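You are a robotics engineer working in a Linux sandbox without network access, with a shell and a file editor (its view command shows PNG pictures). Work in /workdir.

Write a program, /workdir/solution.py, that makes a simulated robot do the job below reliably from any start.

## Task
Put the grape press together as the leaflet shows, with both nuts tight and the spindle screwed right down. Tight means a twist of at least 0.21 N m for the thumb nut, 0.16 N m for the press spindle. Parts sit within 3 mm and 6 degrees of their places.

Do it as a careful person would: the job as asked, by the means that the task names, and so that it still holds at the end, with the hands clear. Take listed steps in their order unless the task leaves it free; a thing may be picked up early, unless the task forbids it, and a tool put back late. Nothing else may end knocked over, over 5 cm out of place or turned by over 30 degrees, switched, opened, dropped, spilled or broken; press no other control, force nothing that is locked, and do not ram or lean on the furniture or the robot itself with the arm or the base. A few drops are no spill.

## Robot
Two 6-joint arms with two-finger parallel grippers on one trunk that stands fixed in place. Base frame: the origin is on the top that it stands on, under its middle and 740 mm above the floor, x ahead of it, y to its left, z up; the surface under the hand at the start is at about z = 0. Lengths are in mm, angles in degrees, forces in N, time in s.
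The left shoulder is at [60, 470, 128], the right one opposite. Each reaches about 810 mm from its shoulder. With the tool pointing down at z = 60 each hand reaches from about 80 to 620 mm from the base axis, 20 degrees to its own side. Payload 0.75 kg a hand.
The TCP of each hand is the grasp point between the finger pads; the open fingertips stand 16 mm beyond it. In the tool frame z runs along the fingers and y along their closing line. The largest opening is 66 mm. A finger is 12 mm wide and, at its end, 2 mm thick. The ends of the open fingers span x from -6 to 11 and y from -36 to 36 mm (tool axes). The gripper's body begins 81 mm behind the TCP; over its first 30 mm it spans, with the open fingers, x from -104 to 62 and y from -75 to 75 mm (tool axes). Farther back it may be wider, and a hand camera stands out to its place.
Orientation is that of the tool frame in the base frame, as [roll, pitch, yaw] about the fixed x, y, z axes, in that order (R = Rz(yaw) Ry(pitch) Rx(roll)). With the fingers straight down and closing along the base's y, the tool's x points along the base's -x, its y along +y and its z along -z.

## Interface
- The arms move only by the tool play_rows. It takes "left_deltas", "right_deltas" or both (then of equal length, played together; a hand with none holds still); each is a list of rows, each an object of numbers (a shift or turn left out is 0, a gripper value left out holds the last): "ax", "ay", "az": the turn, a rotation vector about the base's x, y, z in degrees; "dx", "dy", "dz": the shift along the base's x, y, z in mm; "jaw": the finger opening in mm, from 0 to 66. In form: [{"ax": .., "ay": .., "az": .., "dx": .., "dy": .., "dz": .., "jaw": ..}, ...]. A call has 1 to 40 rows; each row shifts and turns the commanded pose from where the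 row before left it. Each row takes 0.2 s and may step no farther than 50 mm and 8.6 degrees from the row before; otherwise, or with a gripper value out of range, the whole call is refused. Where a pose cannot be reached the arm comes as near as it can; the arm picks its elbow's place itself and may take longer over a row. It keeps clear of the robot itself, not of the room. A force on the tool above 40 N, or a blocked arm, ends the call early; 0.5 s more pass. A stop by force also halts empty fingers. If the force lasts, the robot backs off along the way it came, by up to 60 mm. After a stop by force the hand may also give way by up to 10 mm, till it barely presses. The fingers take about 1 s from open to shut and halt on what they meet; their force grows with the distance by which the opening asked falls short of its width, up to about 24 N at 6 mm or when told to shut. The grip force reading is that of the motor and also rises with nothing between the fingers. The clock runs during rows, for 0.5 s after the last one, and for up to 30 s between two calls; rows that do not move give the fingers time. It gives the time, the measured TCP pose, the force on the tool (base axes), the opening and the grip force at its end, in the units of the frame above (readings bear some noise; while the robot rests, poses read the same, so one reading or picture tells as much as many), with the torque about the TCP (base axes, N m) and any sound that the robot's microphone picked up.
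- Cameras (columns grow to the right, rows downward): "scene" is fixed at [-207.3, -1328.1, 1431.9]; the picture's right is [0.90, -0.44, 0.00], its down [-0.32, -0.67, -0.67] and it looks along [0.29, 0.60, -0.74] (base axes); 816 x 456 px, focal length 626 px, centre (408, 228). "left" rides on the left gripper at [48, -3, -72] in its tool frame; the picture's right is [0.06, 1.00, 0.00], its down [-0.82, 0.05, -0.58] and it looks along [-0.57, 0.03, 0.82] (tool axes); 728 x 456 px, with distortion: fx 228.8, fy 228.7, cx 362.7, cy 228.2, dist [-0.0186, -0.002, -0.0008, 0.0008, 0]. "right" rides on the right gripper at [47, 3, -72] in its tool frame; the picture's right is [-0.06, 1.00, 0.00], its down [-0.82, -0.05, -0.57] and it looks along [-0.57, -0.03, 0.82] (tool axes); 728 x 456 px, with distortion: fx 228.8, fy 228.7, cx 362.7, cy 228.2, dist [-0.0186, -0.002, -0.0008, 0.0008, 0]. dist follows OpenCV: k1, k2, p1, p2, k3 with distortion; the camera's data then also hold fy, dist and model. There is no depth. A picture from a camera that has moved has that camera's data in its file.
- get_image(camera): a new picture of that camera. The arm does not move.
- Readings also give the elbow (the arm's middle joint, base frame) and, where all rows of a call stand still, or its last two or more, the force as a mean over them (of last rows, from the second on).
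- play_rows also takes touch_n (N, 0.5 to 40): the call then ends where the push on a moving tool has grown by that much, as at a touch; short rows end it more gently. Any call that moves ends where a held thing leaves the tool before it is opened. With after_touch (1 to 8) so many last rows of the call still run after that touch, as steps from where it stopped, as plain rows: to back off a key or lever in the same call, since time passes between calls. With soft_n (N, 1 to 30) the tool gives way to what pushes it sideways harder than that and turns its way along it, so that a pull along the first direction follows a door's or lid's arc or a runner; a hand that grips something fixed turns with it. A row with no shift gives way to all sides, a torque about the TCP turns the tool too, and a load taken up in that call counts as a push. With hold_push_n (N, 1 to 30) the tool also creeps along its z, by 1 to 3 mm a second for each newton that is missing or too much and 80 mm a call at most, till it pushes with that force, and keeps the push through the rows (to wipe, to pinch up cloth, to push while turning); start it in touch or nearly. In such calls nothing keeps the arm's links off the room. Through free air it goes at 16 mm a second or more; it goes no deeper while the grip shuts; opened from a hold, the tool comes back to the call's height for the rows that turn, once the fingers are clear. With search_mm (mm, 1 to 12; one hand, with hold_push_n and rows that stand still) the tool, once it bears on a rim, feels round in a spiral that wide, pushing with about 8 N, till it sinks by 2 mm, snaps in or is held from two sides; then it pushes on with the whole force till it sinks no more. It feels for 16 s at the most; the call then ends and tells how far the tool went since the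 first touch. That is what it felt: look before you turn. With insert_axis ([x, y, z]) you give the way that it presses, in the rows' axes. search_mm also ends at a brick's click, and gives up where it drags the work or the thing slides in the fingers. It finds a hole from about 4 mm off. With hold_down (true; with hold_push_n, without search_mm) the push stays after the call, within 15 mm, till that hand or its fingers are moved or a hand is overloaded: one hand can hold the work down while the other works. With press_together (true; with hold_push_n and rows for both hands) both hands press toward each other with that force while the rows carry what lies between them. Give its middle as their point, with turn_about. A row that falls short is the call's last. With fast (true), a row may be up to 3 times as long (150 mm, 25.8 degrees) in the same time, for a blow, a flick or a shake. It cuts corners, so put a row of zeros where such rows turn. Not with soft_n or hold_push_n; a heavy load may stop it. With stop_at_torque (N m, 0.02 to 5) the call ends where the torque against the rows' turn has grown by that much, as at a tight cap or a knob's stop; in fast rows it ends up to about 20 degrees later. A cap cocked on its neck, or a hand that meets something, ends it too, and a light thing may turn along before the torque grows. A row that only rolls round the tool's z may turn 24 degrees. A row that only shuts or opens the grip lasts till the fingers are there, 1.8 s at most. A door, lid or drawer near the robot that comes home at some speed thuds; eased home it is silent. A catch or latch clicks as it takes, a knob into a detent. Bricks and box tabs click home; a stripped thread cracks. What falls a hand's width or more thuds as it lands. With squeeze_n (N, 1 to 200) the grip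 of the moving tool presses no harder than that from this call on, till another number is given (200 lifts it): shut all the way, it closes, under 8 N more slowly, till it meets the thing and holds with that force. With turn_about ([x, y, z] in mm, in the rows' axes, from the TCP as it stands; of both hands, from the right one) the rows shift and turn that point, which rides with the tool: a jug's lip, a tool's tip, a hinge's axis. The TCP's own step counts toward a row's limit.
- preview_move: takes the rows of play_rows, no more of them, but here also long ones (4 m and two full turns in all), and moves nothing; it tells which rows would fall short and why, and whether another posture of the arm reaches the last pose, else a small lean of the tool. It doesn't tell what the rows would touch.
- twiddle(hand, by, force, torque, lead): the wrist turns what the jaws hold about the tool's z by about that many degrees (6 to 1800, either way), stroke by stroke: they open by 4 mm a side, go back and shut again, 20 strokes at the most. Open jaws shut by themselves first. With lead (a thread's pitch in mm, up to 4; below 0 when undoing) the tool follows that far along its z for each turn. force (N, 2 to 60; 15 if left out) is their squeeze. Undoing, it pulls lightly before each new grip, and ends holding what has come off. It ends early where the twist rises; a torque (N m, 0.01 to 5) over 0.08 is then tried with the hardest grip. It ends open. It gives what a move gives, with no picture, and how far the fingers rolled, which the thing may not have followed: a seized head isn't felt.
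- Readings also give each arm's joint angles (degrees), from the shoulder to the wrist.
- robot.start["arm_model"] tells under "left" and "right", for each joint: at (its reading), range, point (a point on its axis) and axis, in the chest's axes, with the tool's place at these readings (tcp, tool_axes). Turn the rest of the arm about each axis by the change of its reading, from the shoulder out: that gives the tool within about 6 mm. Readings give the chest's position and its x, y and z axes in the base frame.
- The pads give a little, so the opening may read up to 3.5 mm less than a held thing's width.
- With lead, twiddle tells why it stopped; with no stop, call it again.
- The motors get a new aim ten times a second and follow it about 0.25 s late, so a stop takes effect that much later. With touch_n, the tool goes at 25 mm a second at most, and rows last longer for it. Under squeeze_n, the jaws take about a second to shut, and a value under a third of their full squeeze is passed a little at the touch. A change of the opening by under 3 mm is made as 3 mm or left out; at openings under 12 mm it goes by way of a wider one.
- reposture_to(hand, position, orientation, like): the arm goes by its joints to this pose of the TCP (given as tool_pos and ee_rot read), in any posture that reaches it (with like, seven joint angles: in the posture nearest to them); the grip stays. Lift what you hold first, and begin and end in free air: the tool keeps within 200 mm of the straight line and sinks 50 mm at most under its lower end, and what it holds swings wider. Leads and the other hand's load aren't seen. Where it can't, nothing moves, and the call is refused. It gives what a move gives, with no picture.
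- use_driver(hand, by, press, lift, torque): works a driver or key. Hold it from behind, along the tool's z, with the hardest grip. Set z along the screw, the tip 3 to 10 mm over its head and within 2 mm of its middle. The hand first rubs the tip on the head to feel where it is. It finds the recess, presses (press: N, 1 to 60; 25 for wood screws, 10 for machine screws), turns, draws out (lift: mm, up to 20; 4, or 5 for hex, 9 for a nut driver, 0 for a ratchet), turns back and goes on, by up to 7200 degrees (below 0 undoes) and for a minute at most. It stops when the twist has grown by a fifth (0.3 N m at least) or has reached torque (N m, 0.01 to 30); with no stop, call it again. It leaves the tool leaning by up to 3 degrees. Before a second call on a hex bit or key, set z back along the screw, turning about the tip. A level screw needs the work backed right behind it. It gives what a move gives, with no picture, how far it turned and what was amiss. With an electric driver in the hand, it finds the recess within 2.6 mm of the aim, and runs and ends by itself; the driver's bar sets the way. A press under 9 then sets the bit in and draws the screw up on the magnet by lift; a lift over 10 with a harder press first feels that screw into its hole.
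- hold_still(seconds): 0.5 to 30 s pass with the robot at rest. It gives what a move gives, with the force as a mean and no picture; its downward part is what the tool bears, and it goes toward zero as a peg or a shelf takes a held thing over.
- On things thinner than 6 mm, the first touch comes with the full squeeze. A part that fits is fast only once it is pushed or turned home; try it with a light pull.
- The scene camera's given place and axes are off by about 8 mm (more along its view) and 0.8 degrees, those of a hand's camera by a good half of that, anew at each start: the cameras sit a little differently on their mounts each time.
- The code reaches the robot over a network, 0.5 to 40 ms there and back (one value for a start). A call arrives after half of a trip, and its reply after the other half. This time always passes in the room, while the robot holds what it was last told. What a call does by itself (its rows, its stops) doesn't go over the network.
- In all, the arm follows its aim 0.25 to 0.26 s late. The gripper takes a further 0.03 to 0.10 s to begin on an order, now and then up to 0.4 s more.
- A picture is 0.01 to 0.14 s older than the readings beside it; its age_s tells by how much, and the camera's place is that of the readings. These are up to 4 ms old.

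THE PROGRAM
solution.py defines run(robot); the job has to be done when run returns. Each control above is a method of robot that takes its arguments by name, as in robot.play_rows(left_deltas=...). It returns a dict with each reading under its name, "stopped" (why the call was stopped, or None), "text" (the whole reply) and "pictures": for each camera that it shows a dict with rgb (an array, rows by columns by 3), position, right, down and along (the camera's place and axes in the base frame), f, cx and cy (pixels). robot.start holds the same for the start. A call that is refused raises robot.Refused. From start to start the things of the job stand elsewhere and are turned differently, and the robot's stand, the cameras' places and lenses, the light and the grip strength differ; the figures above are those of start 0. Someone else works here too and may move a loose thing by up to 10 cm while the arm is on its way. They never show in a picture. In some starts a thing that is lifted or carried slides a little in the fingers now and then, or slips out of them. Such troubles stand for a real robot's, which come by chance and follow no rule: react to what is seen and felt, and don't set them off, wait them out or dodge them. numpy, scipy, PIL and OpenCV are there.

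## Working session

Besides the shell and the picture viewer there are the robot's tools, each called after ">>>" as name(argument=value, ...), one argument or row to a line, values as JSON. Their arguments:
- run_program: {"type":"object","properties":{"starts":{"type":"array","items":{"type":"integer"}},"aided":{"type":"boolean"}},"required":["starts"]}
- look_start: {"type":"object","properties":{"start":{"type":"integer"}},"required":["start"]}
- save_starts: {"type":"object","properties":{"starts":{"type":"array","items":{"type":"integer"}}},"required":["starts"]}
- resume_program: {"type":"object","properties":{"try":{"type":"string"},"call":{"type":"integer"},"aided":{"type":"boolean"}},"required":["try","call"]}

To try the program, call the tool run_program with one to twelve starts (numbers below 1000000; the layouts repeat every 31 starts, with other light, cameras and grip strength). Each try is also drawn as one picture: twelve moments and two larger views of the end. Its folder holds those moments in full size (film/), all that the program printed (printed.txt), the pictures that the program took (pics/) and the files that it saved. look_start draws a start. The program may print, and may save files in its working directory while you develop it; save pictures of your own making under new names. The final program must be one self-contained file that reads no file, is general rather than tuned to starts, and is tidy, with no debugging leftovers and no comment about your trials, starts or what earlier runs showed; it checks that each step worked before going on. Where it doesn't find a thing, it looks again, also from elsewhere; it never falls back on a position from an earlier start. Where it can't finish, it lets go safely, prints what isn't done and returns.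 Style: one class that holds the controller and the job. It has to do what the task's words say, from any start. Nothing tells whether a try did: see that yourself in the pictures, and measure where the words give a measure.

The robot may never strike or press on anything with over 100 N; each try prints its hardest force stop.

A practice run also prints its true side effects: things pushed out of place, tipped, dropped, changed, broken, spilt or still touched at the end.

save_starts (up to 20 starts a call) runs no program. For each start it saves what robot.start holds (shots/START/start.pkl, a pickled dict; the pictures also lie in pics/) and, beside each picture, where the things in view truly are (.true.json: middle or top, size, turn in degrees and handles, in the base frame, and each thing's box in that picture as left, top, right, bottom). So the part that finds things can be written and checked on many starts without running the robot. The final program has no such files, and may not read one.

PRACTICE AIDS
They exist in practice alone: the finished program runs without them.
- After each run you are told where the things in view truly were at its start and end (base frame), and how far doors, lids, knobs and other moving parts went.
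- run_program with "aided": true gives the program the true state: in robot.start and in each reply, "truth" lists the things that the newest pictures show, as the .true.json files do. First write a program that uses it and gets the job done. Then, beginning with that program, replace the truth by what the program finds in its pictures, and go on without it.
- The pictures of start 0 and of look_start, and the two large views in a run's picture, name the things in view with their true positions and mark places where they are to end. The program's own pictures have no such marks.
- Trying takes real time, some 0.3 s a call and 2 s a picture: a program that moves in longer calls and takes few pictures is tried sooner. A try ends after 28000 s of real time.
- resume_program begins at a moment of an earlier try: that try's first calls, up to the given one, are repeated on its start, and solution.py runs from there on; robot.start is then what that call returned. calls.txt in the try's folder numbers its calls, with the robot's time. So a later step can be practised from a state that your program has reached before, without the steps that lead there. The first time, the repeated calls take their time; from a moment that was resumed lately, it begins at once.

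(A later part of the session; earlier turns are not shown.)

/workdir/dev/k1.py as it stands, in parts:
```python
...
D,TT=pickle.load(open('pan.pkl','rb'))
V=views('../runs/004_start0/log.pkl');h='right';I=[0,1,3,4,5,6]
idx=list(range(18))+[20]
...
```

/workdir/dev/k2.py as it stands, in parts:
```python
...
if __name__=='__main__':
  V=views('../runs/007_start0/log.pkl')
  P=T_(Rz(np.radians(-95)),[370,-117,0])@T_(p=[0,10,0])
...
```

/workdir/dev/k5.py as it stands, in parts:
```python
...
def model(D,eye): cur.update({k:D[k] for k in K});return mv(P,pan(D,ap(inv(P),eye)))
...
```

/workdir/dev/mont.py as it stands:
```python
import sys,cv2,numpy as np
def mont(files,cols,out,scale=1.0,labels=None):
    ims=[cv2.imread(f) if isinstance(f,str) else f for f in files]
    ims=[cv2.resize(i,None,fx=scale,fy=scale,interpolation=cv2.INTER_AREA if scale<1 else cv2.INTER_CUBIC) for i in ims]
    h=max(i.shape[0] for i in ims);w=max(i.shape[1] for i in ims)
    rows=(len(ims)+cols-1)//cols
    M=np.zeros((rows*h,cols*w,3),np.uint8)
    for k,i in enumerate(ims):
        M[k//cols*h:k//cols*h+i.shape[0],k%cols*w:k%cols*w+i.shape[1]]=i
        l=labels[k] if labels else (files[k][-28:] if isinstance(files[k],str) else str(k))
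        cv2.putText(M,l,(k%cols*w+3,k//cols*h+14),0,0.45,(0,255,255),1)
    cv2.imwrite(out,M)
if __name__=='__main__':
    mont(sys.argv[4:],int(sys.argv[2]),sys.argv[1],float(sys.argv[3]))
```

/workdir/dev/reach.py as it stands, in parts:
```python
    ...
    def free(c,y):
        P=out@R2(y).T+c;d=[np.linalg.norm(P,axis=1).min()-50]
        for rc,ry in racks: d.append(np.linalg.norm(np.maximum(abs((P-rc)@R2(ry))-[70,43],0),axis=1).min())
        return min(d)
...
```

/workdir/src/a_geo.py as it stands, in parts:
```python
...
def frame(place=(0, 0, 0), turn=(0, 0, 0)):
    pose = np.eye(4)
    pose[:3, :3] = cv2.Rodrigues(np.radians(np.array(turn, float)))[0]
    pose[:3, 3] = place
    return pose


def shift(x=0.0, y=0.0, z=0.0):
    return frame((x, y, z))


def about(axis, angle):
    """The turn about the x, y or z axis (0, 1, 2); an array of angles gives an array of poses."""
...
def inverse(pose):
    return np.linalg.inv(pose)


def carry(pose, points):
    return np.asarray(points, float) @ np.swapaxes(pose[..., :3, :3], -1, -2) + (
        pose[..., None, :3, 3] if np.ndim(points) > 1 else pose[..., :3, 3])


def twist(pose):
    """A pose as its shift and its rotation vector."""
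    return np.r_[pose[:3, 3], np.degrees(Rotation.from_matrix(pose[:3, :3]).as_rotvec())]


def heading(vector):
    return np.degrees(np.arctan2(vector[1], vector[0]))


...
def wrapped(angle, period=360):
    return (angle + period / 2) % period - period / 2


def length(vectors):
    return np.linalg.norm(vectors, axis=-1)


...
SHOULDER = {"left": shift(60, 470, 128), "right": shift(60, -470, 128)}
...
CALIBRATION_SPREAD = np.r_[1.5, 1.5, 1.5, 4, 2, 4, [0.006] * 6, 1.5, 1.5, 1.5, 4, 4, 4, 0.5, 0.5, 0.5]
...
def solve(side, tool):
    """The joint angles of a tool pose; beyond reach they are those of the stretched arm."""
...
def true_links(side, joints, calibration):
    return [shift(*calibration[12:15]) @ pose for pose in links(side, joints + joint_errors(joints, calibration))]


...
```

```bash
cd /workdir/src; cat > b_shape.py <<'E'


# ---------------------------------------------------------------- solids
# A solid is (pose, half sizes, bore): a box where bore is None, else a drum or tube about its z.

def box(x, y, z, pose=np.eye(4)):
    """A box between the given pairs of coordinates."""
    span = np.array([x, y, z], float)
    return pose @ frame(span.mean(1)), np.ptp(span, axis=1) / 2, None


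def drum(radius, z, pose=np.eye(4), bore=0.0):
    return box((-radius, radius), (-radius, radius), z, pose)[:2] + (bore,)


def placed(pose, solids):
    return [(pose @ own, half, bore) for own, half, bore in solids]


def gaps(points, solids, horizon=80.0):
    """Each point's distance from the nearest solid, up to the horizon; below zero inside one."""
    nearest = np.full(len(points), horizon)
    low, high = points.min(0) - horizon, points.max(0) + horizon
    for pose, half, bore in solids:
        extent = np.abs(pose[:3, :3]) @ half
        if (pose[:3, 3] + extent < low).any() or (pose[:3, 3] - extent > high).any():
            continue
        local = np.abs(pose[:3, :3].T @ (points - pose[:3, 3]).T)
        out = local - half[:, None]
        if bore is not None:
            radius = np.hypot(local[0], local[1])
            out = np.stack([np.maximum(radius - half[0], bore - radius) if bore else radius - half[0], out[2]])
        nearest = np.minimum(nearest, np.sqrt((np.maximum(out, 0) ** 2).sum(0)) + np.minimum(out.max(0), 0))
    return nearest


def hidden(eye, points, solids):
    """Which points a solid hides from the eye."""
    distance = length(eye - points)
    rays = (eye - points) / distance[:, None]
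    along, blocked = np.full(len(points), 1.0), np.zeros(len(points), bool)
    for _ in range(18):
        gap = gaps(points + np.minimum(along, distance)[:, None] * rays, solids)
        blocked |= gap < -0.05
        along += np.maximum(gap, 1 + 0.12 * along)
    return blocked


# ---------------------------------------------------------------- edges
# Edges are rows of a point and the unit tangent there.

def line(a, b, step=2.5):
    a, b = np.array(a, float), np.array(b, float)
    size = length(b - a)
    along = np.linspace(min(1.5 / size, 0.25), 1 - min(1.5 / size, 0.25), int(np.clip(size / step, 3, 30)))
    return np.c_[a + along[:, None] * (b - a), np.tile((b - a) / size, (len(along), 1))]


def circle(radius, z, x=0.0, y=0.0):
    angle = np.linspace(0, 2 * np.pi, int(np.clip(2.5 * radius, 12, 90)), endpoint=False)
    cos, sin = np.cos(angle), np.sin(angle)
    return np.c_[x + radius * cos, y + radius * sin, 0 * cos + z, -sin, cos, 0 * cos]


def rectangle(x, y, z):
    corners = [(x, y, z), (-x, y, z), (-x, -y, z), (x, -y, z)]
    return np.vstack([line(corners[k - 1], corners[k]) for k in range(4)])


def uprights(x, y, z):
    return np.vstack([line((i * x, j * y, z[0]), (i * x, j * y, z[1])) for i, j in product((-1, 1), (-1, 1))])


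def moved(pose, edges):
    return np.c_[carry(pose, edges[:, :3]), edges[:, 3:] @ pose[:3, :3].T]


def flanks(solid, eye):
    """The two straight outlines of a drum as the eye sees it."""
    pose, (radius, _, half), _ = solid
    x, y, _ = carry(inverse(pose), eye)
    spread = np.degrees(np.arccos(min(radius / np.hypot(x, y), 1)))
    side = line((radius, 0, -half), (radius, 0, half))
    return np.vstack([moved(pose @ about(2, heading((x, y)) + turn), side) for turn in (-spread, spread)])
E
cat > d_see.py <<'E'


# ---------------------------------------------------------------- pictures

def finger_shadow(gap):
    """For each finger, points in the tool frame whose hull covers it in the hand camera's picture."""
    finger = np.array([(9, -1, 18), (-8, -1, 18), (9, 4, 18), (18, 18, -20), (24, 200, -50), (-30, 2, -45),
                       (-30, 5, -80), (-20, 200, -80), (0, 7, -66)], float) + (0, gap / 2, 0)
    return finger, finger * (1, -1, 1)


def make_view(picture, camera, tool, gap):
    view = Record(pose=camera, eye=camera[:3, 3], image=cv2.GaussianBlur(picture["rgb"].astype(np.float32), (0, 0), 0.6),
                  focal=np.array([picture["f"], picture.get("fy", picture["f"])]),
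                  centre=np.array([picture["cx"], picture["cy"]]), lens=picture.get("dist", np.zeros(5)))
    cover = np.zeros(view.image.shape[:2], np.uint8)
    for finger in finger_shadow(gap):
        local = carry(inverse(camera) @ tool, finger)
        pixels = local[:, :2] / np.maximum(local[:, 2:], 2) * view.focal + view.centre
        cv2.fillConvexPoly(cover, cv2.convexHull(pixels.astype(np.int32)), 1)
    cover[[0, -1]] = cover[:, [0, -1]] = 1
    view.free = cv2.dilate(cover, np.ones((5, 5), np.uint8)) == 0
    return view


def project(view, points):
    local = (points - view.eye) @ view.pose[:3, :3]
    x, y = np.clip(np.moveaxis(local[..., :2] / np.maximum(local[..., 2:], 1e-3), -1, 0), -2.4, 2.4)
    k1, k2, p1, p2 = view.lens[:4]
    square = x * x + y * y
    radial = 1 + k1 * square + k2 * square ** 2
    return view.centre + view.focal * np.stack([x * radial + 2 * p1 * x * y + p2 * (square + 2 * x * x),
                                                y * radial + 2 * p2 * x * y + p1 * (square + 2 * y * y)], -1)


def sample(image, pixels, smooth=cv2.INTER_LINEAR):
    return cv2.remap(image, pixels.astype(np.float32), None, smooth, borderMode=cv2.BORDER_REPLICATE)


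def in_sight(view, pixels):
    column, row = np.moveaxis(np.clip(pixels.round(), 0, np.array(view.free.shape[::-1]) - 1).astype(int), -1, 0)
    return view.free[row, column]


def seek_edges(view, edges, radius):
    """Looks across each edge for a step in colour; gives its pixel, the direction of search and whether it is real."""
    pixels = project(view, edges[:, :3])
    along = project(view, edges[:, :3] + 0.2 * edges[:, 3:]) - pixels
    along /= length(along)[:, None] + 1e-9
    across = along[:, ::-1] * (-1, 1)
    steps = np.arange(-radius - 1, radius + 1.1, 0.5)
    track = pixels[:, None] + steps[:, None] * across[:, None]
    colour = sum(sample(view.image, track + k * along[:, None], cv2.INTER_CUBIC) for k in (-1, 0, 1)) / 3
    slope = length(colour[:, 2:] - colour[:, :-2]) / np.sqrt(colour[:, 1:-1].mean(2).clip(0) / 100 + 0.2)
    before, middle, after = slope[:, :-2], slope[:, 1:-1], slope[:, 2:]
    merit = np.sqrt(middle) * ((middle >= before) & (middle > after)) * np.exp(-(steps[2:-2] / radius) ** 2)
    best = np.arange(len(edges)), merit.argmax(1)
    curve = np.minimum(before - 2 * middle + after, -1e-6)[best]
    found = pixels + (steps[2:-2][best[1]] + np.clip(0.25 * (before - after)[best] / curve, -0.5, 0.5))[:, None] * across
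    return found, across, (merit[best] > 0) & (middle[best] > 4) & in_sight(view, found)


def fit(view, shape, guess, spread, others=(), radii=(7, 4, 2.5, 2)):
    """Lays a shape's edges on the picture. spread is the doubt in the guess, as a twist in the shape's frame."""
    pose, stiffness = guess, np.diag(1 / np.square(spread))
    nudges = np.array([frame(step[:3], step[3:]) for step in np.eye(7, 6, -1) * 0.01])
    for radius in radii:
        eye = carry(inverse(pose), view.eye)
        whole = np.vstack([shape.edges] + [flanks(solid, eye) for solid in shape.flanks])
        whole = whole[~hidden(eye, whole[:, :3], shape.solids)]
        edges = whole[in_sight(view, project(view, carry(pose, whole[:, :3])))]
        if len(edges) and len(others):
            edges = edges[~hidden(view.eye, carry(pose, edges[:, :3]), others)]
        if len(edges) < 10:
            return Record(pose=guess, match=0.0, share=0.0)
        found, across, real = seek_edges(view, moved(pose, edges), radius)
        scale = max(0.45, radius / 5)
        for _ in range(3):
            misses = ((project(view, carry(pose @ nudges, edges[:, :3])) - found) * across).sum(-1)
            miss, slopes = misses[0], (misses[1:] - misses[0]) / 0.01
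            weighted = slopes * real / (scale ** 2 + miss ** 2) * min(0.5, 100 / len(edges))
            information = weighted @ slopes.T
            step = -np.linalg.solve(information + stiffness, weighted @ miss + stiffness @ twist(inverse(guess) @ pose))
            pose = pose @ frame(step[:3], step[3:])
    return Record(pose=pose, match=np.mean(real * np.exp(-(miss / 0.8) ** 2)), share=len(edges) / len(whole),
                  information=information)


PLAN_STEP = 3.0
PLAN = np.stack(np.meshgrid(np.arange(-100, 780, PLAN_STEP), np.arange(-780, 700, PLAN_STEP), indexing="ij"), -1)


def plan_view(view, height):
    """The picture laid on a level plane: how red, wooden, coloured and dark each spot is, and where that is known."""
    points = np.dstack([PLAN, np.full(PLAN.shape[:2], height)])
    pixels = project(view, points)
    known = in_sight(view, pixels) & (length(PLAN - view.eye[:2]) < 1.7 * (view.eye[2] - height))
    colour = sample(view.image, pixels) + 4
    if known.sum() > 100:
        tints = colour[known] / colour[known].mean(1, keepdims=True)
        colour /= np.median(tints[np.ptp(tints, axis=1) <= np.median(np.ptp(tints, axis=1))], axis=0)
    red, green, blue = np.moveaxis(colour, -1, 0)
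    reddish = np.clip((1 - green / red - 0.42) / 0.12, 0, 1)
    coloured = np.clip((1 - blue / red - 0.14) / 0.1, 0, 1)
    ground = cv2.morphologyEx(cv2.blur(red * known, (3, 3)), cv2.MORPH_CLOSE, np.ones((17, 17), np.uint8)) + 1
    dark = np.clip((1 - red / ground - 0.12) / 0.25, 0, 1) * (1 - coloured)
    return dict(red=reddish, warm=coloured * (1 - reddish), coloured=coloured, dark=dark, known=known.astype(np.float32))


def likely_places(view, shape, count):
    """Poses on the table at which the shape's patch of colour best matches the picture."""
    tint, height, patch = shape.patch
    plan = plan_view(view, height)
    rows, columns = (np.flatnonzero(plan["known"].any(axis)) for axis in (1, 0))
    if not len(rows):
        return []
    window = slice(rows[0], rows[-1] + 1), slice(columns[0], columns[-1] + 1)
    known, inner = plan["known"][window], plan[tint][window]
    outer = inner if tint == "dark" else plan["coloured"][window]
    reach = int(max(length(pose[:2, 3]) + length(half[:2]) for pose, half, _ in patch) / PLAN_STEP) + 5
    grid = np.mgrid[-reach:reach + 1, -reach:reach + 1, 0:1].reshape(3, -1).T * PLAN_STEP + (0, 0, height - 0.5)
    yaws = np.arange(0, shape.period, 180 / reach) if shape.period else [0.0]
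    scores = []
    for yaw in yaws:
        gap = gaps(carry(about(2, -yaw), grid), placed(shift(z=height), patch)).reshape(2 * reach + 1, -1)
        score = 0
        for area, image, sign in ((gap < -1, inner, 1), ((gap > 3) & (gap < 13), outer, -1)):
            total, seen = (cv2.filter2D(layer.astype(np.float32), -1, (area / area.sum()).astype(np.float32),
                                        borderType=cv2.BORDER_CONSTANT) for layer in (image * known, known))
            score = score + sign * total / np.maximum(seen, 0.7) - (seen < 0.4)
        scores.append(score)
    scores, places = np.array(scores), []
    while len(places) < count and scores.max() > 0.3:
        turn, row, column = np.unravel_index(scores.argmax(), scores.shape)
        spot = PLAN[window][row, column]
        places.append(shift(*spot) @ about(2, yaws[turn]))
        scores[np.ix_(np.abs(wrapped(np.subtract(yaws, yaws[turn]), shape.period or 360)) < 40)][...] = 0
        alike = np.abs(wrapped(np.subtract(yaws, yaws[turn]), shape.period or 360)) < 40
        scores[alike[:, None, None] & (length(PLAN[window] - spot) < 25)] = 0
    return places
E
sed -i '/scores\[np.ix_/d' d_see.py
cat > c_parts.py <<'E'


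# ---------------------------------------------------------------- the parts
# Each part's origin is the middle of its underside. A shape holds its solids, its sharp edges, the drums whose
# flanks show, the turn after which it looks the same (0: any) and a patch (tint, height, outline) to find it by.

RING_TOP, POCKET_RADIUS, POST_RADIUS, POST_TOP, STUD_TOP = 38.0, 70.7, 116.0, 157.5, 188.0
FLAT = (-20, 20)


def shape(solids, edges, period=0, patch=None, flanks=()):
    return Record(solids=solids, edges=np.vstack(edges), period=period, patch=patch, flanks=flanks)


def pan_shape():
    tangent = np.tan(np.radians(15))
    pocket = np.vstack([line((58.05, -58.05 * tangent, RING_TOP), (58.05, 58.05 * tangent, RING_TOP), 6),
                        line((82.5, -82.5 * tangent, RING_TOP), (82.5, 82.5 * tangent, RING_TOP), 8),
                        moved(shift(POCKET_RADIUS), rectangle(6.43, 14.45, RING_TOP))[::2]])
    rim = np.vstack([circle(95.7, RING_TOP), circle(100.9, RING_TOP)])
    edges = [moved(about(2, 30 * k), pocket) for k in range(12)]
    edges.append(rim[(np.abs(rim[:, 1]) > 18) & ((np.abs(rim[:, 0]) > 20) | (rim[:, 1] > 0))])
    solids = [drum(84, (0, RING_TOP), bore=58.5), drum(101, (0, RING_TOP), bore=95.7), drum(100, (0, 18)),
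              box((-17.6, 17.6), (-121, -100), (10, RING_TOP))]
    for side in (-1, 1):
        edges += [line((side * 17.6, -101, RING_TOP), (side * 17.6, -121, RING_TOP))]
        edges += [moved(shift(side * POST_RADIUS), rectangle(15, 15.6, RING_TOP - 1.5))]
        solids += [box((side * 101, side * 131), (-15.6, 15.6), (0, RING_TOP - 1.6)),
                   drum(7.5, (0, POST_TOP), shift(side * POST_RADIUS)), drum(4, (0, STUD_TOP), shift(side * POST_RADIUS))]
    patch = [drum(101, FLAT), box((-131, 131), (-15, 15), FLAT), box((-17, 17), (-121, 0), FLAT)]
    return shape(solids, edges, 360, ("red", RING_TOP, patch))


PAN = pan_shape()
E
cd ../dev; cat > lib.py <<'E'
import sys,pickle,glob,time
src=''.join(open(f).read() for f in sorted(glob.glob('/workdir/src/[a-d]_*.py')))
exec(compile(src,'src','exec'))
from mont import mont
np.set_printoptions(linewidth=200,suppress=True,precision=2)
def reading(r,h):
    T=frame(r[h+'_tool_pos']);T[:3,:3]=Rotation.from_euler('xyz',r[h+'_ee_rot'],degrees=True).as_matrix();return T
def campose(p):
    T=frame(p['position']);T[:3,:3]=Rotation.from_matrix(np.c_[p['right'],p['down'],p['along']]).as_matrix();return T
def shots(f):
    L=pickle.load(open(f,'rb'));S=[];last=None
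    for e in L:
        n,k,r=e[:3]
        if n=='get_image':
            h=k['camera']
            if h=='scene' or last is None: S.append(None);continue
            p=r['pictures'][h];T=reading(last,h)
            S.append(Record(side=h,pic=p,q=solve(h,T),gap=last[h+'_finger_gap'],mount=inverse(T)@campose(p),truth=r.get('truth',[])))
        elif 'left_tool_pos' in r: last=r
    return S
def view(s,cal,mount=None):
    T=true_links(s.side,s.q,cal)[2]
    return make_view(s.pic,T@(s.mount if mount is None else mount)@frame(cal[15:18],cal[18:]),T,s.gap)
def draw(v,items,sc=1,col=(0,255,0)):
    im=cv2.resize(np.clip(v.image[...,::-1],0,255).astype(np.uint8),None,fx=sc,fy=sc,interpolation=cv2.INTER_CUBIC)
    c,_=cv2.findContours(v.free.astype(np.uint8),cv2.RETR_LIST,cv2.CHAIN_APPROX_SIMPLE);cv2.drawContours(im,[(x*sc).astype(int) for x in c],-1,(255,128,0))
    for sh,T in items:
        eye=carry(inverse(T),v.eye);E=np.vstack([sh.edges]+[flanks(s,eye) for s in sh.flanks]);E=E[~hidden(eye,E[:,:3],sh.solids)]
        for u in project(v,carry(T,E[:,:3])): cv2.circle(im,tuple(int(x) for x in (u*sc+(sc-1)/2)*16),10,col,-1,cv2.LINE_AA,4)
    return im
E
cat > t.py <<'E'
from lib import *
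ims=[]
for st in(1,4,7,9,11,12):
    S=shots(f'../runs/009_start{st}/log.pkl')
    for h in('left','right'):
        s=[x for x in S[6:] if x.side==h][0];v=view(s,np.zeros(21));t=time.time();C=likely_places(v,PAN,3);t1=time.time()
        F=[fit(v,PAN,c,[40,40,30,6,6,10],radii=(7,5,4,3,2.5,2)) for c in C]
        print(st,h,[(twist(f.pose).round().tolist(),round(f.match,2),round(f.share,2)) for f in F],round(t1-t,1),round(time.time()-t1,1))
        ims.append(draw(v,[(PAN,max(F,key=lambda f:f.match).pose)])[:300,130:600])
mont(ims,3,'../tmp/a.png')
E
python t.py | sed 's/np.float64//g'
```

```text
1 left [([379.0, -136.0, 1.0, -2.0, -4.0, 80.0], (0.66), 1.0), ([379.0, -137.0, 1.0, 4.0, -2.0, -100.0], (0.65), 1.0), ([379.0, -136.0, 1.0, 1.0, -4.0, -10.0], (0.61), 1.0)] 1.6 0.2
1 right [([362.0, -141.0, -8.0, -0.0, 2.0, 81.0], (0.91), 0.86), ([362.0, -141.0, -8.0, 2.0, 2.0, 171.0], (0.87), 0.88), ([362.0, -141.0, -8.0, -2.0, 1.0, -9.0], (0.88), 0.88)] 1.6 0.2
4 left [([373.0, 4.0, 3.0, -3.0, 4.0, -5.0], (0.8), 0.86), ([373.0, 4.0, 3.0, 1.0, 6.0, 85.0], (0.75), 0.86), ([373.0, 4.0, 3.0, -6.0, 1.0, -95.0], (0.77), 0.85)] 1.5 0.2
4 right [([382.0, 3.0, 6.0, -3.0, 1.0, -8.0], (0.39), 0.98), ([382.0, 3.0, 7.0, -2.0, 2.0, 36.0], (0.36), 0.93), ([382.0, 2.0, 7.0, 0.0, 3.0, 133.0], (0.37), 0.99)] 1.6 0.2
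7 left [([414.0, -112.0, -1.0, 0.0, 2.0, 88.0], (0.84), 0.93), ([414.0, -112.0, -1.0, -2.0, 0.0, -92.0], (0.83), 0.93), ([414.0, -112.0, -1.0, 2.0, 2.0, 178.0], (0.8), 0.95)] 1.5 0.2
7 right [([418.0, -123.0, -7.0, -1.0, 3.0, 88.0], (0.91), 0.84), ([418.0, -123.0, -7.0, 2.0, 3.0, 178.0], (0.89), 0.84), ([418.0, -123.0, -7.0, -2.0, 2.0, -2.0], (0.88), 0.83)] 1.7 0.2
9 left [([297.0, -158.0, 2.0, -2.0, -1.0, 179.0], (0.65), 1.0), ([297.0, -158.0, 2.0, 1.0, -1.0, -1.0], (0.63), 1.0), ([298.0, -158.0, 1.0, -0.0, -2.0, 52.0], (0.49), 1.0)] 1.6 0.2
9 right [([316.0, -147.0, -5.0, 4.0, -1.0, -179.0], (0.81), 0.99), ([316.0, -147.0, -4.0, -0.0, -2.0, 1.0], (0.8), 0.99), ([316.0, -147.0, -5.0, -2.0, -2.0, 91.0], (0.79), 0.97)] 1.7 0.2
11 left [([315.0, 76.0, 5.0, 4.0, 2.0, 174.0], (0.77), 0.93), ([315.0, 76.0, 5.0, -3.0, 1.0, -97.0], (0.68), 0.93), ([315.0, 76.0, 5.0, -1.0, 3.0, -6.0], (0.72), 0.94)] 1.7 0.2
11 right [([332.0, 94.0, 3.0, -0.0, -2.0, 168.0], (0.91), 1.0), ([332.0, 94.0, 4.0, 1.0, 1.0, 77.0], (0.62), 0.94), ([332.0, 94.0, 3.0, 2.0, -0.0, -12.0], (0.89), 0.98)] 1.4 0.2
12 left [([344.0, -86.0, 0.0, -1.0, -1.0, -7.0], (0.79), 1.0), ([344.0, -86.0, -0.0, -2.0, 1.0, 84.0], (0.77), 0.98), ([344.0, -86.0, -0.0, -1.0, 2.0, 174.0], (0.78), 1.0)] 1.5 0.2
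12 right [([331.0, -68.0, -4.0, 0.0, 1.0, -7.0], (0.81), 0.97), ([331.0, -68.0, -4.0, 1.0, 1.0, 83.0], (0.76), 0.95), ([331.0, -68.0, -3.0, 2.0, -1.0, 173.0], (0.77), 0.99)] 1.5 0.2
```

View /workdir/tmp/a.png

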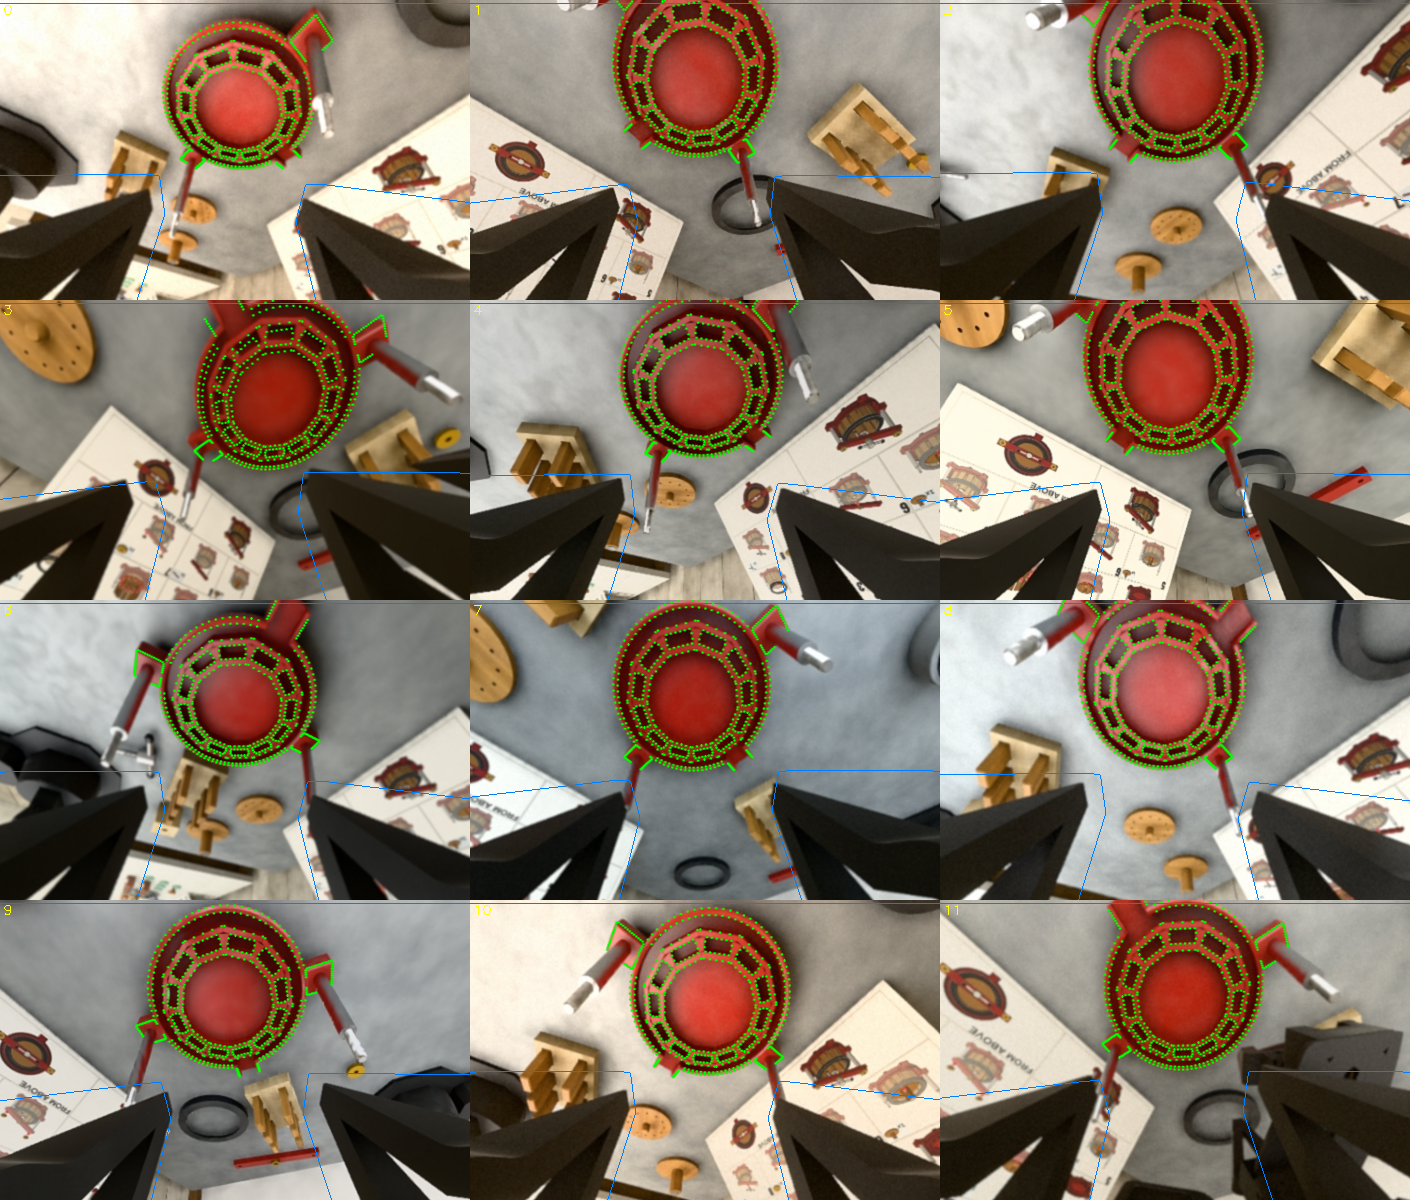

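```bash
cd /workdir/src; cat >> d_see.py <<'E'


def best_fit(view, shape, guesses, spread, others=(), radii=(7, 5, 3.5, 2.5, 2)):
    fits = [fit(view, shape, guess, spread, others, radii) for guess in guesses]
    return max(fits, key=lambda result: result.match * min(result.share, 0.6), default=Record(match=0.0, share=0.0))


def sighting(view, result):
    """A fit as the thing's pose in the camera frame, with the matrix that weighs a miss of it."""
    seen = inverse(view.pose) @ result.pose
    wobble = np.array([twist(inverse(seen) @ frame(w[:3], w[3:]) @ seen) for w in np.diag([0.5] * 3 + [0.1] * 3)])
    doubt = np.linalg.inv(result.information + 1e-4 * np.eye(6)) + wobble.T @ wobble
    return seen, np.linalg.cholesky(np.linalg.inv(doubt)).T
E
cd ../dev; cat > cal.py <<'E'
from lib import *
def calibrate(obs,mounts,x0):
    def un(x): return {'left':x[:21],'right':x[21:42]},shift(x[42],x[43])@about(2,x[44])
    def res(x):
        C,P=un(x);out=[x[:42]/np.tile(CALIBRATION_SPREAD,2)]
        for h,q,seen,W in obs:
            cam=true_links(h,q,C[h])[2]@mounts[h]@frame(C[h][15:18],C[h][18:])
            e=W@twist(inverse(cam@seen)@P);out.append(e/(1+e@e/30)**.25)
        return np.concatenate(out)
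    s=least_squares(res,x0,x_scale=np.r_[np.tile(CALIBRATION_SPREAD,2),5,5,1],ftol=1e-4);return s.x,*un(s.x),s
def run(S,verbose=1):
    mounts={h:[s for s in S if s and s.side==h][0].mount for h in SHOULDER};x=np.zeros(45);C={'left':x[:21],'right':x[:21]};obs=[];P=None;used=[]
    for s in S:
        v=view(s,C[s.side],mounts[s.side]);n=sum(o[0]==s.side for o in obs)
        if n<3:
            G=likely_places(v,PAN,1 if P is not None else 3)
            if P is not None: G=[shift(*g[:3,3])@about(2,heading(P[:,0])+wrapped(heading(g[:,0])-heading(P[:,0]),90)) for g in G]
            G=[g@shift(z=38)@frame(turn=t)@shift(z=-38) for g in G for t in((0,0,0),(5,0,0),(-5,0,0),(0,5,0),(0,-5,0))]
        else: G=[P]
        f=best_fit(v,PAN,G,[40,40,30,6,6,10])
        if f.match<.55 or f.share<.6: print('  skip',round(f.match,2),round(f.share,2));continue
        if P is None: x[42:]=*f.pose[:2,3],heading(f.pose[:,0])
        obs.append((s.side,s.q,*sighting(v,f)));used.append(s);x,C,P,sol=calibrate(obs,mounts,x)
    if verbose:
        sd=np.sqrt(np.diag(np.linalg.inv(sol.jac.T@sol.jac)))
        print('pan',x[42:],'chi',np.square(sol.fun[42:]).reshape(-1,6).sum(1).round(),'sd mount',sd[15:21])
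        for h in C: print('  ',h,C[h][:6],C[h][6:12]*100,C[h][12:])
    return C,mounts,P,used
if __name__=='__main__':
  out={};ims=[]
  for st in(1,4,7,9,11,12):
    S=shots(f'../runs/009_start{st}/log.pkl');t=[t for s in S for t in s.truth if 'pan' in t['name']][0];print(st,carry(shift(*t['centre'])@about(2,t['yaw']),[0,10,0]),t['yaw'])
    t=time.time();C,M,P,used=run(S[6:]);out[st]=C,M,P;print(time.time()-t)
    for h in SHOULDER:
        s=[s for s in S if s.side==h][0];v=view(s,C[h],M[h]);T=true_links(h,s.q,C[h])[2]
        E=np.vstack([line((6,k*33,16),(-6,k*33,16),1) for k in(1,-1)]+[line((6,k*33,16),(6,k*35,16),1) for k in(1,-1)])
        im=draw(v,[(Record(edges=E,flanks=[],solids=[]),T)],4);ims+=[np.hstack([im[620:900,1000:1280],im[620:900,1620:1900]])]
  pickle.dump(out,open('cal9.pkl','wb'));mont(ims,3,'../tmp/a.png',.9)
E
python cal.py
```

```text
1 [ 364.1  -123.61   94.  ] 82.0
  skip 0.0 0.0
pan [ 366.81 -119.45   83.42] chi [2. 2. 0. 2. 1. 1. 1. 1. 3. 2. 2. 0. 1. 4. 1.] sd mount [0.82 1.45 1.8  0.12 0.3  0.41]
   left [ 1.99 -0.88  1.09 -3.36  1.15 -2.59] [-0.02  0.45 -0.26 -0.25 -0.02 -0.12] [ 0.17  0.79  0.2   2.73 -3.63 -7.23 -0.71  0.15  0.01]
   right [ 0.83  0.68 -1.07 -0.05 -1.59 -1.57] [ 0.1   0.47  0.47  0.   -0.17 -0.  ] [-0.17 -0.79 -1.01  3.7   2.74 -3.88 -0.08  0.38  0.18]
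15.723507165908813
4 [390.91   3.82  94.  ] -11.0
  skip 0.4 0.98
  skip 0.28 0.61
  skip 0.24 0.59
  skip 0.26 0.59
  skip 0.23 0.59
  skip 0.8 0.56
  skip 0.35 0.67
  skip 0.32 0.61
  skip 0.3 0.6
pan [407.96  16.73  -8.89] chi [1. 1. 3. 3. 3. 0. 4. 3. 3.] sd mount [0.72 1.26 1.41 0.1  0.3  0.41]
   left [ 0.    0.7  -0.88  4.08 -0.46  5.88] [-0.52  0.51  0.59 -0.14  0.04 -0.06] [-0.   -0.   -0.54 -5.2  -1.47  3.26  0.05  0.16  0.31]
   right [-0.  0. -0.  0.  0. -0.] [-0.  0. -0.  0. -0.  0.] [-0. -0.  0.  0.  0.  0.  0.  0.  0.]
23.274162530899048
7 [ 423.01 -108.48   94.  ] 87.0
  skip 0.0 0.0
pan [ 428.8  -103.14   87.25] chi [1. 3. 1. 1. 0. 2. 1. 0. 1. 1. 2. 1. 0. 2. 1.] sd mount [0.75 1.5  1.78 0.11 0.3  0.41]
   left [ 0.15 -0.16  0.76  1.89 -0.53  1.25] [ 0.06  0.33  0.01 -0.23 -0.   -0.01] [ 0.03 -0.51  0.46  1.89  1.58 -2.71 -0.29 -0.42 -0.3 ]
   right [ 0.37  0.41 -0.48  0.28 -2.5   1.39] [ 0.13  0.36  0.44  0.21 -0.07 -0.02] [-0.03  0.51 -0.22  0.46  0.38 -5.19 -0.25 -0.25 -0.16]
16.301944971084595
9 [ 299.17 -155.     94.  ] -179.0
  skip 0.0 0.0
  skip 0.37 1.0
pan [ 291.79 -154.38  181.14] chi [1. 1. 6. 5. 7. 3. 1. 1. 1. 0. 1. 0. 4. 3.] sd mount [0.95 1.25 1.71 0.12 0.31 0.41]
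   left [-0.24 -0.78  0.9   0.03  0.2  -3.37] [ 0.41  0.29  0.02 -0.14  0.12 -0.2 ] [-0.    1.45 -0.33  1.8  -4.37  1.08 -0.64  0.05 -0.06]
   right [ 0.18  0.17 -0.78  1.11  2.38  0.5 ] [-0.13  0.41  0.2  -0.49 -0.19  0.02] [ 0.   -1.45 -0.81  2.16 -1.39 -7.94 -0.42  0.47  0.3 ]
17.52246117591858
11 [330.61  77.1   94.  ] 172.0
  skip 0.33 1.0
pan [329.92  76.05 171.48] chi [ 3.  2.  5. 12.  2.  3.  2.  1.  2.  1.  0.  2.  0.  2.  1.  1.  2.] sd mount [0.71 1.2  1.35 0.09 0.3  0.41]
   left [-0.81  0.48  0.24  1.85 -0.89  1.93] [-0.08  0.19  0.04  0.1  -0.06 -0.08] [-0.12 -0.52  0.14  0.98 -0.86  2.58 -0.48  0.15  0.13]
   right [-1.18 -0.11  0.52  1.51  1.44 -4.14] [ 0.01  0.38  0.24 -0.13  0.09  0.06] [ 0.12  0.52  0.88 -3.62 -0.41 -4.81 -0.21 -0.18 -0.15]
15.843900918960571
12 [340.87 -66.04  94.  ] -5.0
  skip 0.0 0.0
pan [338.31 -64.08  -4.42] chi [4. 2. 3. 2. 1. 1. 1. 1. 1. 1. 4. 2. 1. 1. 0. 2. 4.] sd mount [0.82 1.3  1.59 0.12 0.3  0.41]
   left [ 0.1   0.   -0.23  0.19  2.01 -1.57] [-0.05  0.58  0.2  -0.43 -0.14 -0.01] [ 0.04  0.13  0.26  1.05 -3.4  -8.21 -0.27  0.14  0.05]
   right [ 0.48  0.13 -0.19 -1.11  0.08 -2.4 ] [ 0.57  0.17  0.21  0.1   0.22 -0.16] [-0.04 -0.13  1.04 -0.34  4.29  2.55 -0.39  0.12  0.04]
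17.190433263778687
```

View /workdir/tmp/a.png

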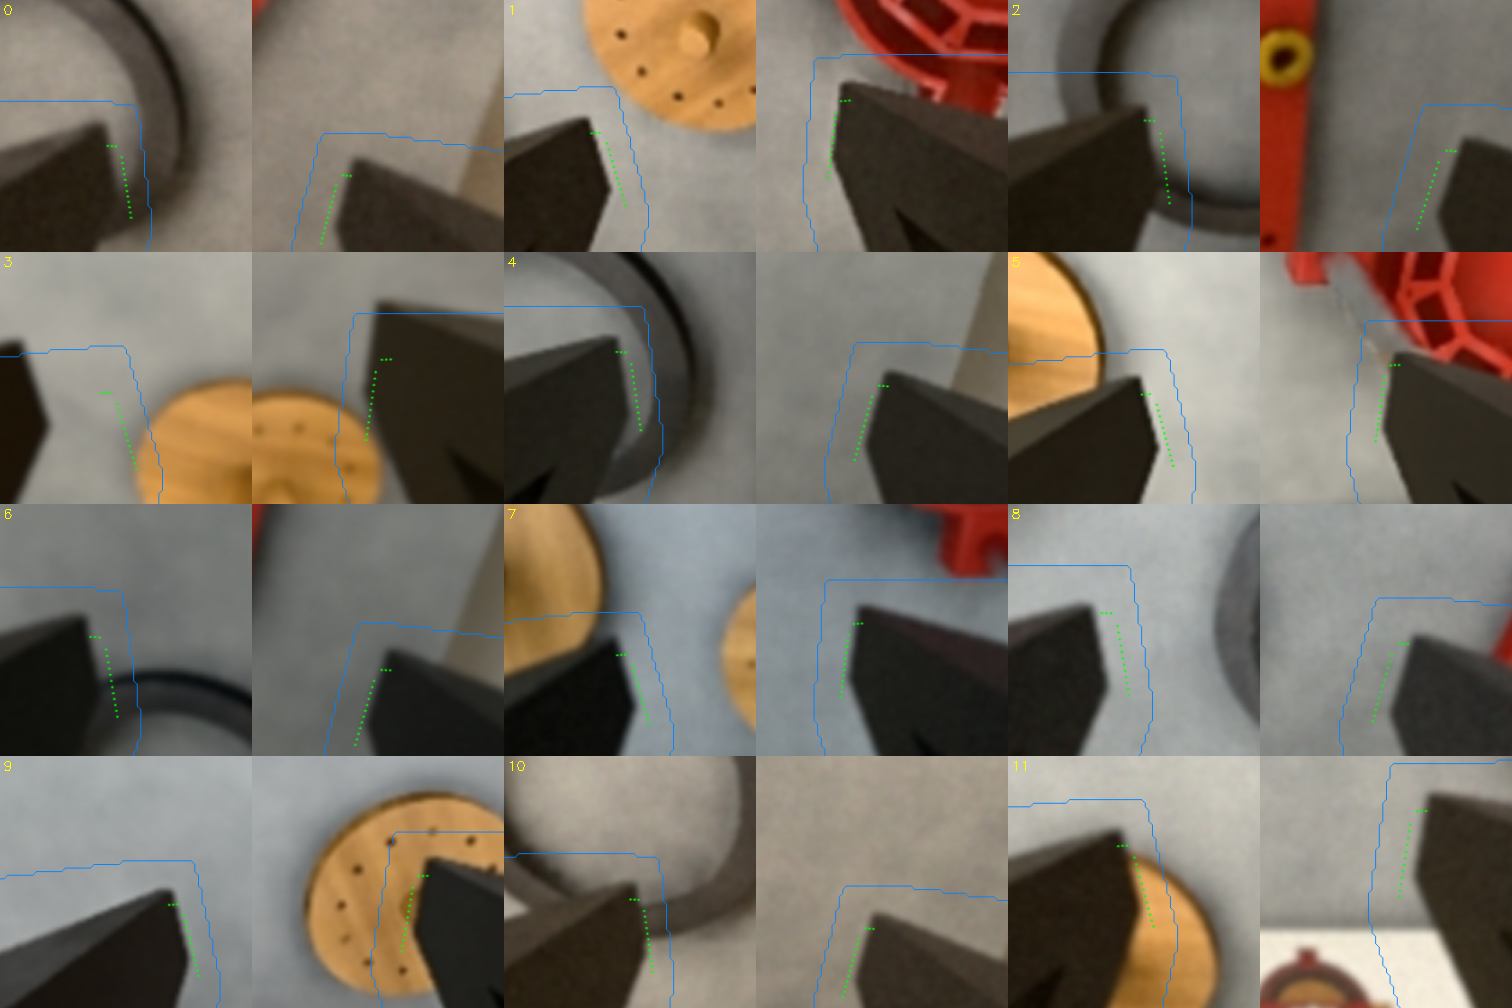

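```bash
cd /workdir/dev; cat > dims.py <<'E'
from lib import *
import cal
def bundle(V,model,D,free,pose=None,radii=(6,4,3,2,2,1.5),nuis=(.6,.12),others=(),show=None,sc=3):
    "V views; model(D)->shape; pose: list per view or (x,y,yaw) in D"
    D=dict(D);W=[np.zeros(6) for v in V];nf=len(free)
    def P(D,k): return pose[k] if pose is not None else shift(D['x'],D['y'])@about(2,D['yaw'])
    def E(D,k):
        sh=model(Record(**D));T=P(D,k);eye=carry(inverse(T),V[k].eye);e=np.vstack([sh.edges]+[flanks(s,eye) for s in sh.flanks]);return sh,T,eye,e
    base=[v.pose.copy() for v in V]
    def setv(k,w): V[k].pose=base[k]@frame(w[:3],w[3:]);V[k].eye=V[k].pose[:3,3]
    for rad in radii:
        obs=[]
        for k,v in enumerate(V):
            sh,T,eye,e=E(D,k);m=~hidden(eye,e[:,:3],sh.solids)&in_sight(v,project(v,carry(T,e[:,:3])))
            f,a,r=seek_edges(v,moved(T,e),rad);obs.append((f,a,m&r))
        n=nf+6*len(V);H=np.eye(n)*1e-2;b=np.zeros(n);R=[]
        for k,(v,(f,a,m)) in enumerate(zip(V,obs)):
            def res(D):
                _,T,_,e=E(D,k);return ((project(v,carry(T,e[:,:3]))-f)*a).sum(1)[m]
            r=res(D);J=[(res({**D,x:D[x]+1e-4})-r)/1e-4 for x in free]
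            for j in range(6): setv(k,W[k]+np.eye(6)[j]*1e-4);J.append((res(D)-r)/1e-4)
            J=np.array(J);s=max(.4,rad/5);w=1/(s*s+r*r)*.3;ix=np.r_[:nf,nf+6*k:nf+6*k+6]
            H[np.ix_(ix,ix)]+=(J*w)@J.T;b[ix]-=(J*w)@r;p=1/np.repeat(nuis,3)**2;H[ix[nf:],ix[nf:]]+=p;b[ix[nf:]]-=p*W[k];R.append(r)
        x=np.linalg.solve(H,b)
        for j,nm in enumerate(free): D[nm]+=x[j]
        for k in range(len(V)): W[k]=W[k]+x[nf+6*k:nf+6*k+6];setv(k,W[k])
    sd=np.sqrt(np.diag(np.linalg.inv(H)))
    print('res',np.median(abs(np.concatenate(R))).round(2),' '.join(f'{nm}={D[nm]:.2f}({sd[j]:.1f})' for j,nm in enumerate(free)))
    if show:
        ims=[]
        for k,v in enumerate(V[:8]):
            sh,T,eye,e=E(D,k);u=project(v,carry(T,e[:,:3]));lo=np.clip(u.min(0)-8,0,[700,430]).astype(int);hi=np.clip(u.max(0)+8,20,[728,456]).astype(int)
            s=min(5,380/max(hi-lo));im=draw(v,[(sh,T)],s);ims.append(im[int(lo[1]*s):int(hi[1]*s),int(lo[0]*s):int(hi[0]*s)])
        mont(ims,4,show)
    for k in range(len(V)): setv(k,np.zeros(6))
    return D
def start0():
    try: return pickle.load(open('cal0.pkl','rb'))
    except: pass
    A=shots('../runs/004_start0/log.pkl');B=shots('../runs/007_start0/log.pkl')
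    C,M,P,_=cal.run([s for s in A[:22] if s]+B[14:20]);pickle.dump((C,M,P),open('cal0.pkl','wb'));return C,M,P
if __name__=='__main__':
    C,M,P=start0();cal9=pickle.load(open('cal9.pkl','rb'))
    def fing(g):
        E=[]
        for k in(1,-1):
            y=33+g.b;E+=[line((g.x0,k*y,16),(g.x1,k*y,16),1),line((g.x1,k*(y+g.c),16),(g.ux,k*(y+g.uy),-10),1),line((g.x0,k*y,16),(g.ix,k*(y+g.iy),-30),2)]
        return shape([],E)
    V=[];T=[]
    for st in(1,4,7,9,11,12):
        S=shots(f'../runs/009_start{st}/log.pkl');Cc,Mm,_=cal9[st]
        for h in SHOULDER:
            if (st,h)==(4,'right'): continue
            s=[s for s in S if s.side==h][2];v=view(s,Cc[h],Mm[h]);v.free[:]=True;V.append(v);T.append(true_links(h,s.q,Cc[h])[2])
    D=dict(b=.7,x0=-3.5,x1=7.5,c=1,ux=14,uy=13,ix=-20,iy=5)
    D=bundle(V,fing,D,['b','x0','x1','c','uy','ix'],T,radii=(9,9,7,6,4,3,2,2),nuis=(1.2,.2),show='../tmp/a.png')
E
python dims.py
```

```text
  skip 0.91 0.57
  skip 0.88 0.47
  skip 0.73 0.58
  skip 0.89 0.49
  skip 0.74 0.49
  skip 0.44 0.94
  skip 0.38 0.99
  skip 0.5 0.96
  skip 0.31 0.86
  skip 0.32 0.94
  skip 0.33 0.94
pan [ 382.53 -118.85  -94.91] chi [ 1.  0.  1.  2.  1.  0.  0.  1.  0.  1.  1.  0.  3.  1.  1.  1. 10.] sd mount [4.  4.  4.  0.5 0.5 0.5]
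   left [0. 0. 0. 0. 0. 0.] [0. 0. 0. 0. 0. 0.] [0. 0. 0. 0. 0. 0. 0. 0. 0.]
   right [-0.    0.11  0.02  0.05 -0.67  0.73] [ 0.06  0.81  0.81  0.11  0.58 -0.05] [ 0.    0.    0.15  8.41  4.63 -1.9  -0.25  0.   -0.12]Traceback (most recent call last):
  File "/workdir/dev/dims.py", line 56, in <module>
    D=bundle(V,fing,D,['b','x0','x1','c','uy','ix'],T,radii=(9,9,7,6,4,3,2,2),nuis=(1.2,.2),show='../tmp/a.png')
  File "/workdir/dev/dims.py", line 20, in bundle
    r=res(D);J=[(res({**D,x:D[x]+1e-4})-r)/1e-4 for x in free]
                 ~~~^^^^^^^^^^^^^^^^^^^
  File "/workdir/dev/dims.py", line 19, in res
    _,T,_,e=E(D,k);return ((project(v,carry(T,e[:,:3]))-f)*a).sum(1)[m]
                            ~~~~~~~~~~~~~~~~~~~~~~~~~~~^~
ValueError: operands could not be broadcast together with shapes (126,2) (128,2) 
```

```bash
cd /workdir/src; python - <<'E'
s=open('d_see.py').read()
a=s.index('def best_fit');b=s.index('def sighting')
s=s[:a]+'''def best_fit(view, shape, guess, spread, scatter, tries, others=(), enough=0.8):
    """Fits from the guess and from poses scattered round it; gives the best match."""
    random, best = np.random.default_rng(0), Record(pose=guess, match=0.0, share=0.0)
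    for attempt in range(tries):
        offset = random.normal(size=6) * scatter * min(attempt / 4, 1)
        result = fit(view, shape, guess, spread, others, start=guess @ frame(offset[:3], offset[3:]))
        best = max(best, result, key=merit)
        if best.match > enough:
            break
    return best


def merit(result):
    return result.match * min(result.share / 0.5, 1)


'''+s[b:]
s=s.replace('def fit(view, shape, guess, spread, others=(), radii=(7, 4, 2.5, 2)):','def fit(view, shape, guess, spread, others=(), start=None, radii=(7, 5, 3.5, 2.5, 2)):').replace('pose, stiffness = guess, np.diag','pose, stiffness = guess if start is None else start, np.diag')
s=s.replace('merit = np.sqrt(middle)','appeal = np.sqrt(middle)').replace('merit.argmax(1)','appeal.argmax(1)').replace('merit[best]','appeal[best]')
open('d_see.py','w').write(s)
s=open('../dev/cal.py').read()
a=s.index("            G=[g@shift(z=38)");b=s.index("        if f.match<.55")
s=s[:a]+'''        else: G=[P]
        f=max([best_fit(v,PAN,g,[40,40,30,6,6,10],[5,5,6,3,3,3],25) for g in G],key=merit,default=Record(match=0,share=0))
'''+s[b:]
s=s.replace('f.share<.6','f.share<.45')
open('../dev/cal.py','w').write(s)
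s=open('../dev/dims.py').read()
s=s.replace("import cal\n","""import cal
def line(a,b,step=None,n=10):
    a,b=np.array(a,float),np.array(b,float);L=length(b-a);return np.c_[a+np.linspace(.12,.88,n)[:,None]*(b-a),np.tile((b-a)/L,(n,1))]
def circle(r,z,x=0.,y=0.,n=40):
    a=np.linspace(0,2*np.pi,n,endpoint=False);c,s=np.cos(a),np.sin(a);return np.c_[x+r*c,y+r*s,0*c+z,-s,c,0*c]
import lib;_l,_c=lib.line,lib.circle
""").replace("    D=dict(D);W=","    lib.line,lib.circle=line,circle\n    D=dict(D);W=").replace("    return D\n","    lib.line,lib.circle=_l,_c\n    return D\n")
open('../dev/dims.py','w').write(s)
E
cd ../dev; rm cal0.pkl; python dims.py
```

```text
pan [ 385.12 -119.68  -95.33] chi [ 1.  0.  1.  2.  2.  1.  0.  1.  0.  1.  2.  1.  2.  1.  1.  1.  1.  3.  9.  9.  8.  2. 16.  2.  2.  1.  1.  2.] sd mount [1.43 1.5  1.48 0.19 0.34 0.43]
   left [-1.    0.22 -0.69  2.16 -2.14  1.85] [ 0.41 -0.07  0.06 -0.02  0.32 -0.38] [-0.1  -0.33  0.06  2.72 -0.08 -0.86 -0.3   0.6   0.41]
   right [-0.57  0.23 -0.11  0.13 -0.71  0.79] [ 0.48  0.98  1.14  0.19  0.92 -0.04] [ 0.1   0.33 -0.1   8.36  4.81 -2.41 -0.29  0.01 -0.11]
res 0.12 b=1.06(0.1) x0=-1.57(0.3) x1=8.27(0.6) c=2.41(1.6) uy=12.47(1.0) ix=-18.90(0.3)
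```

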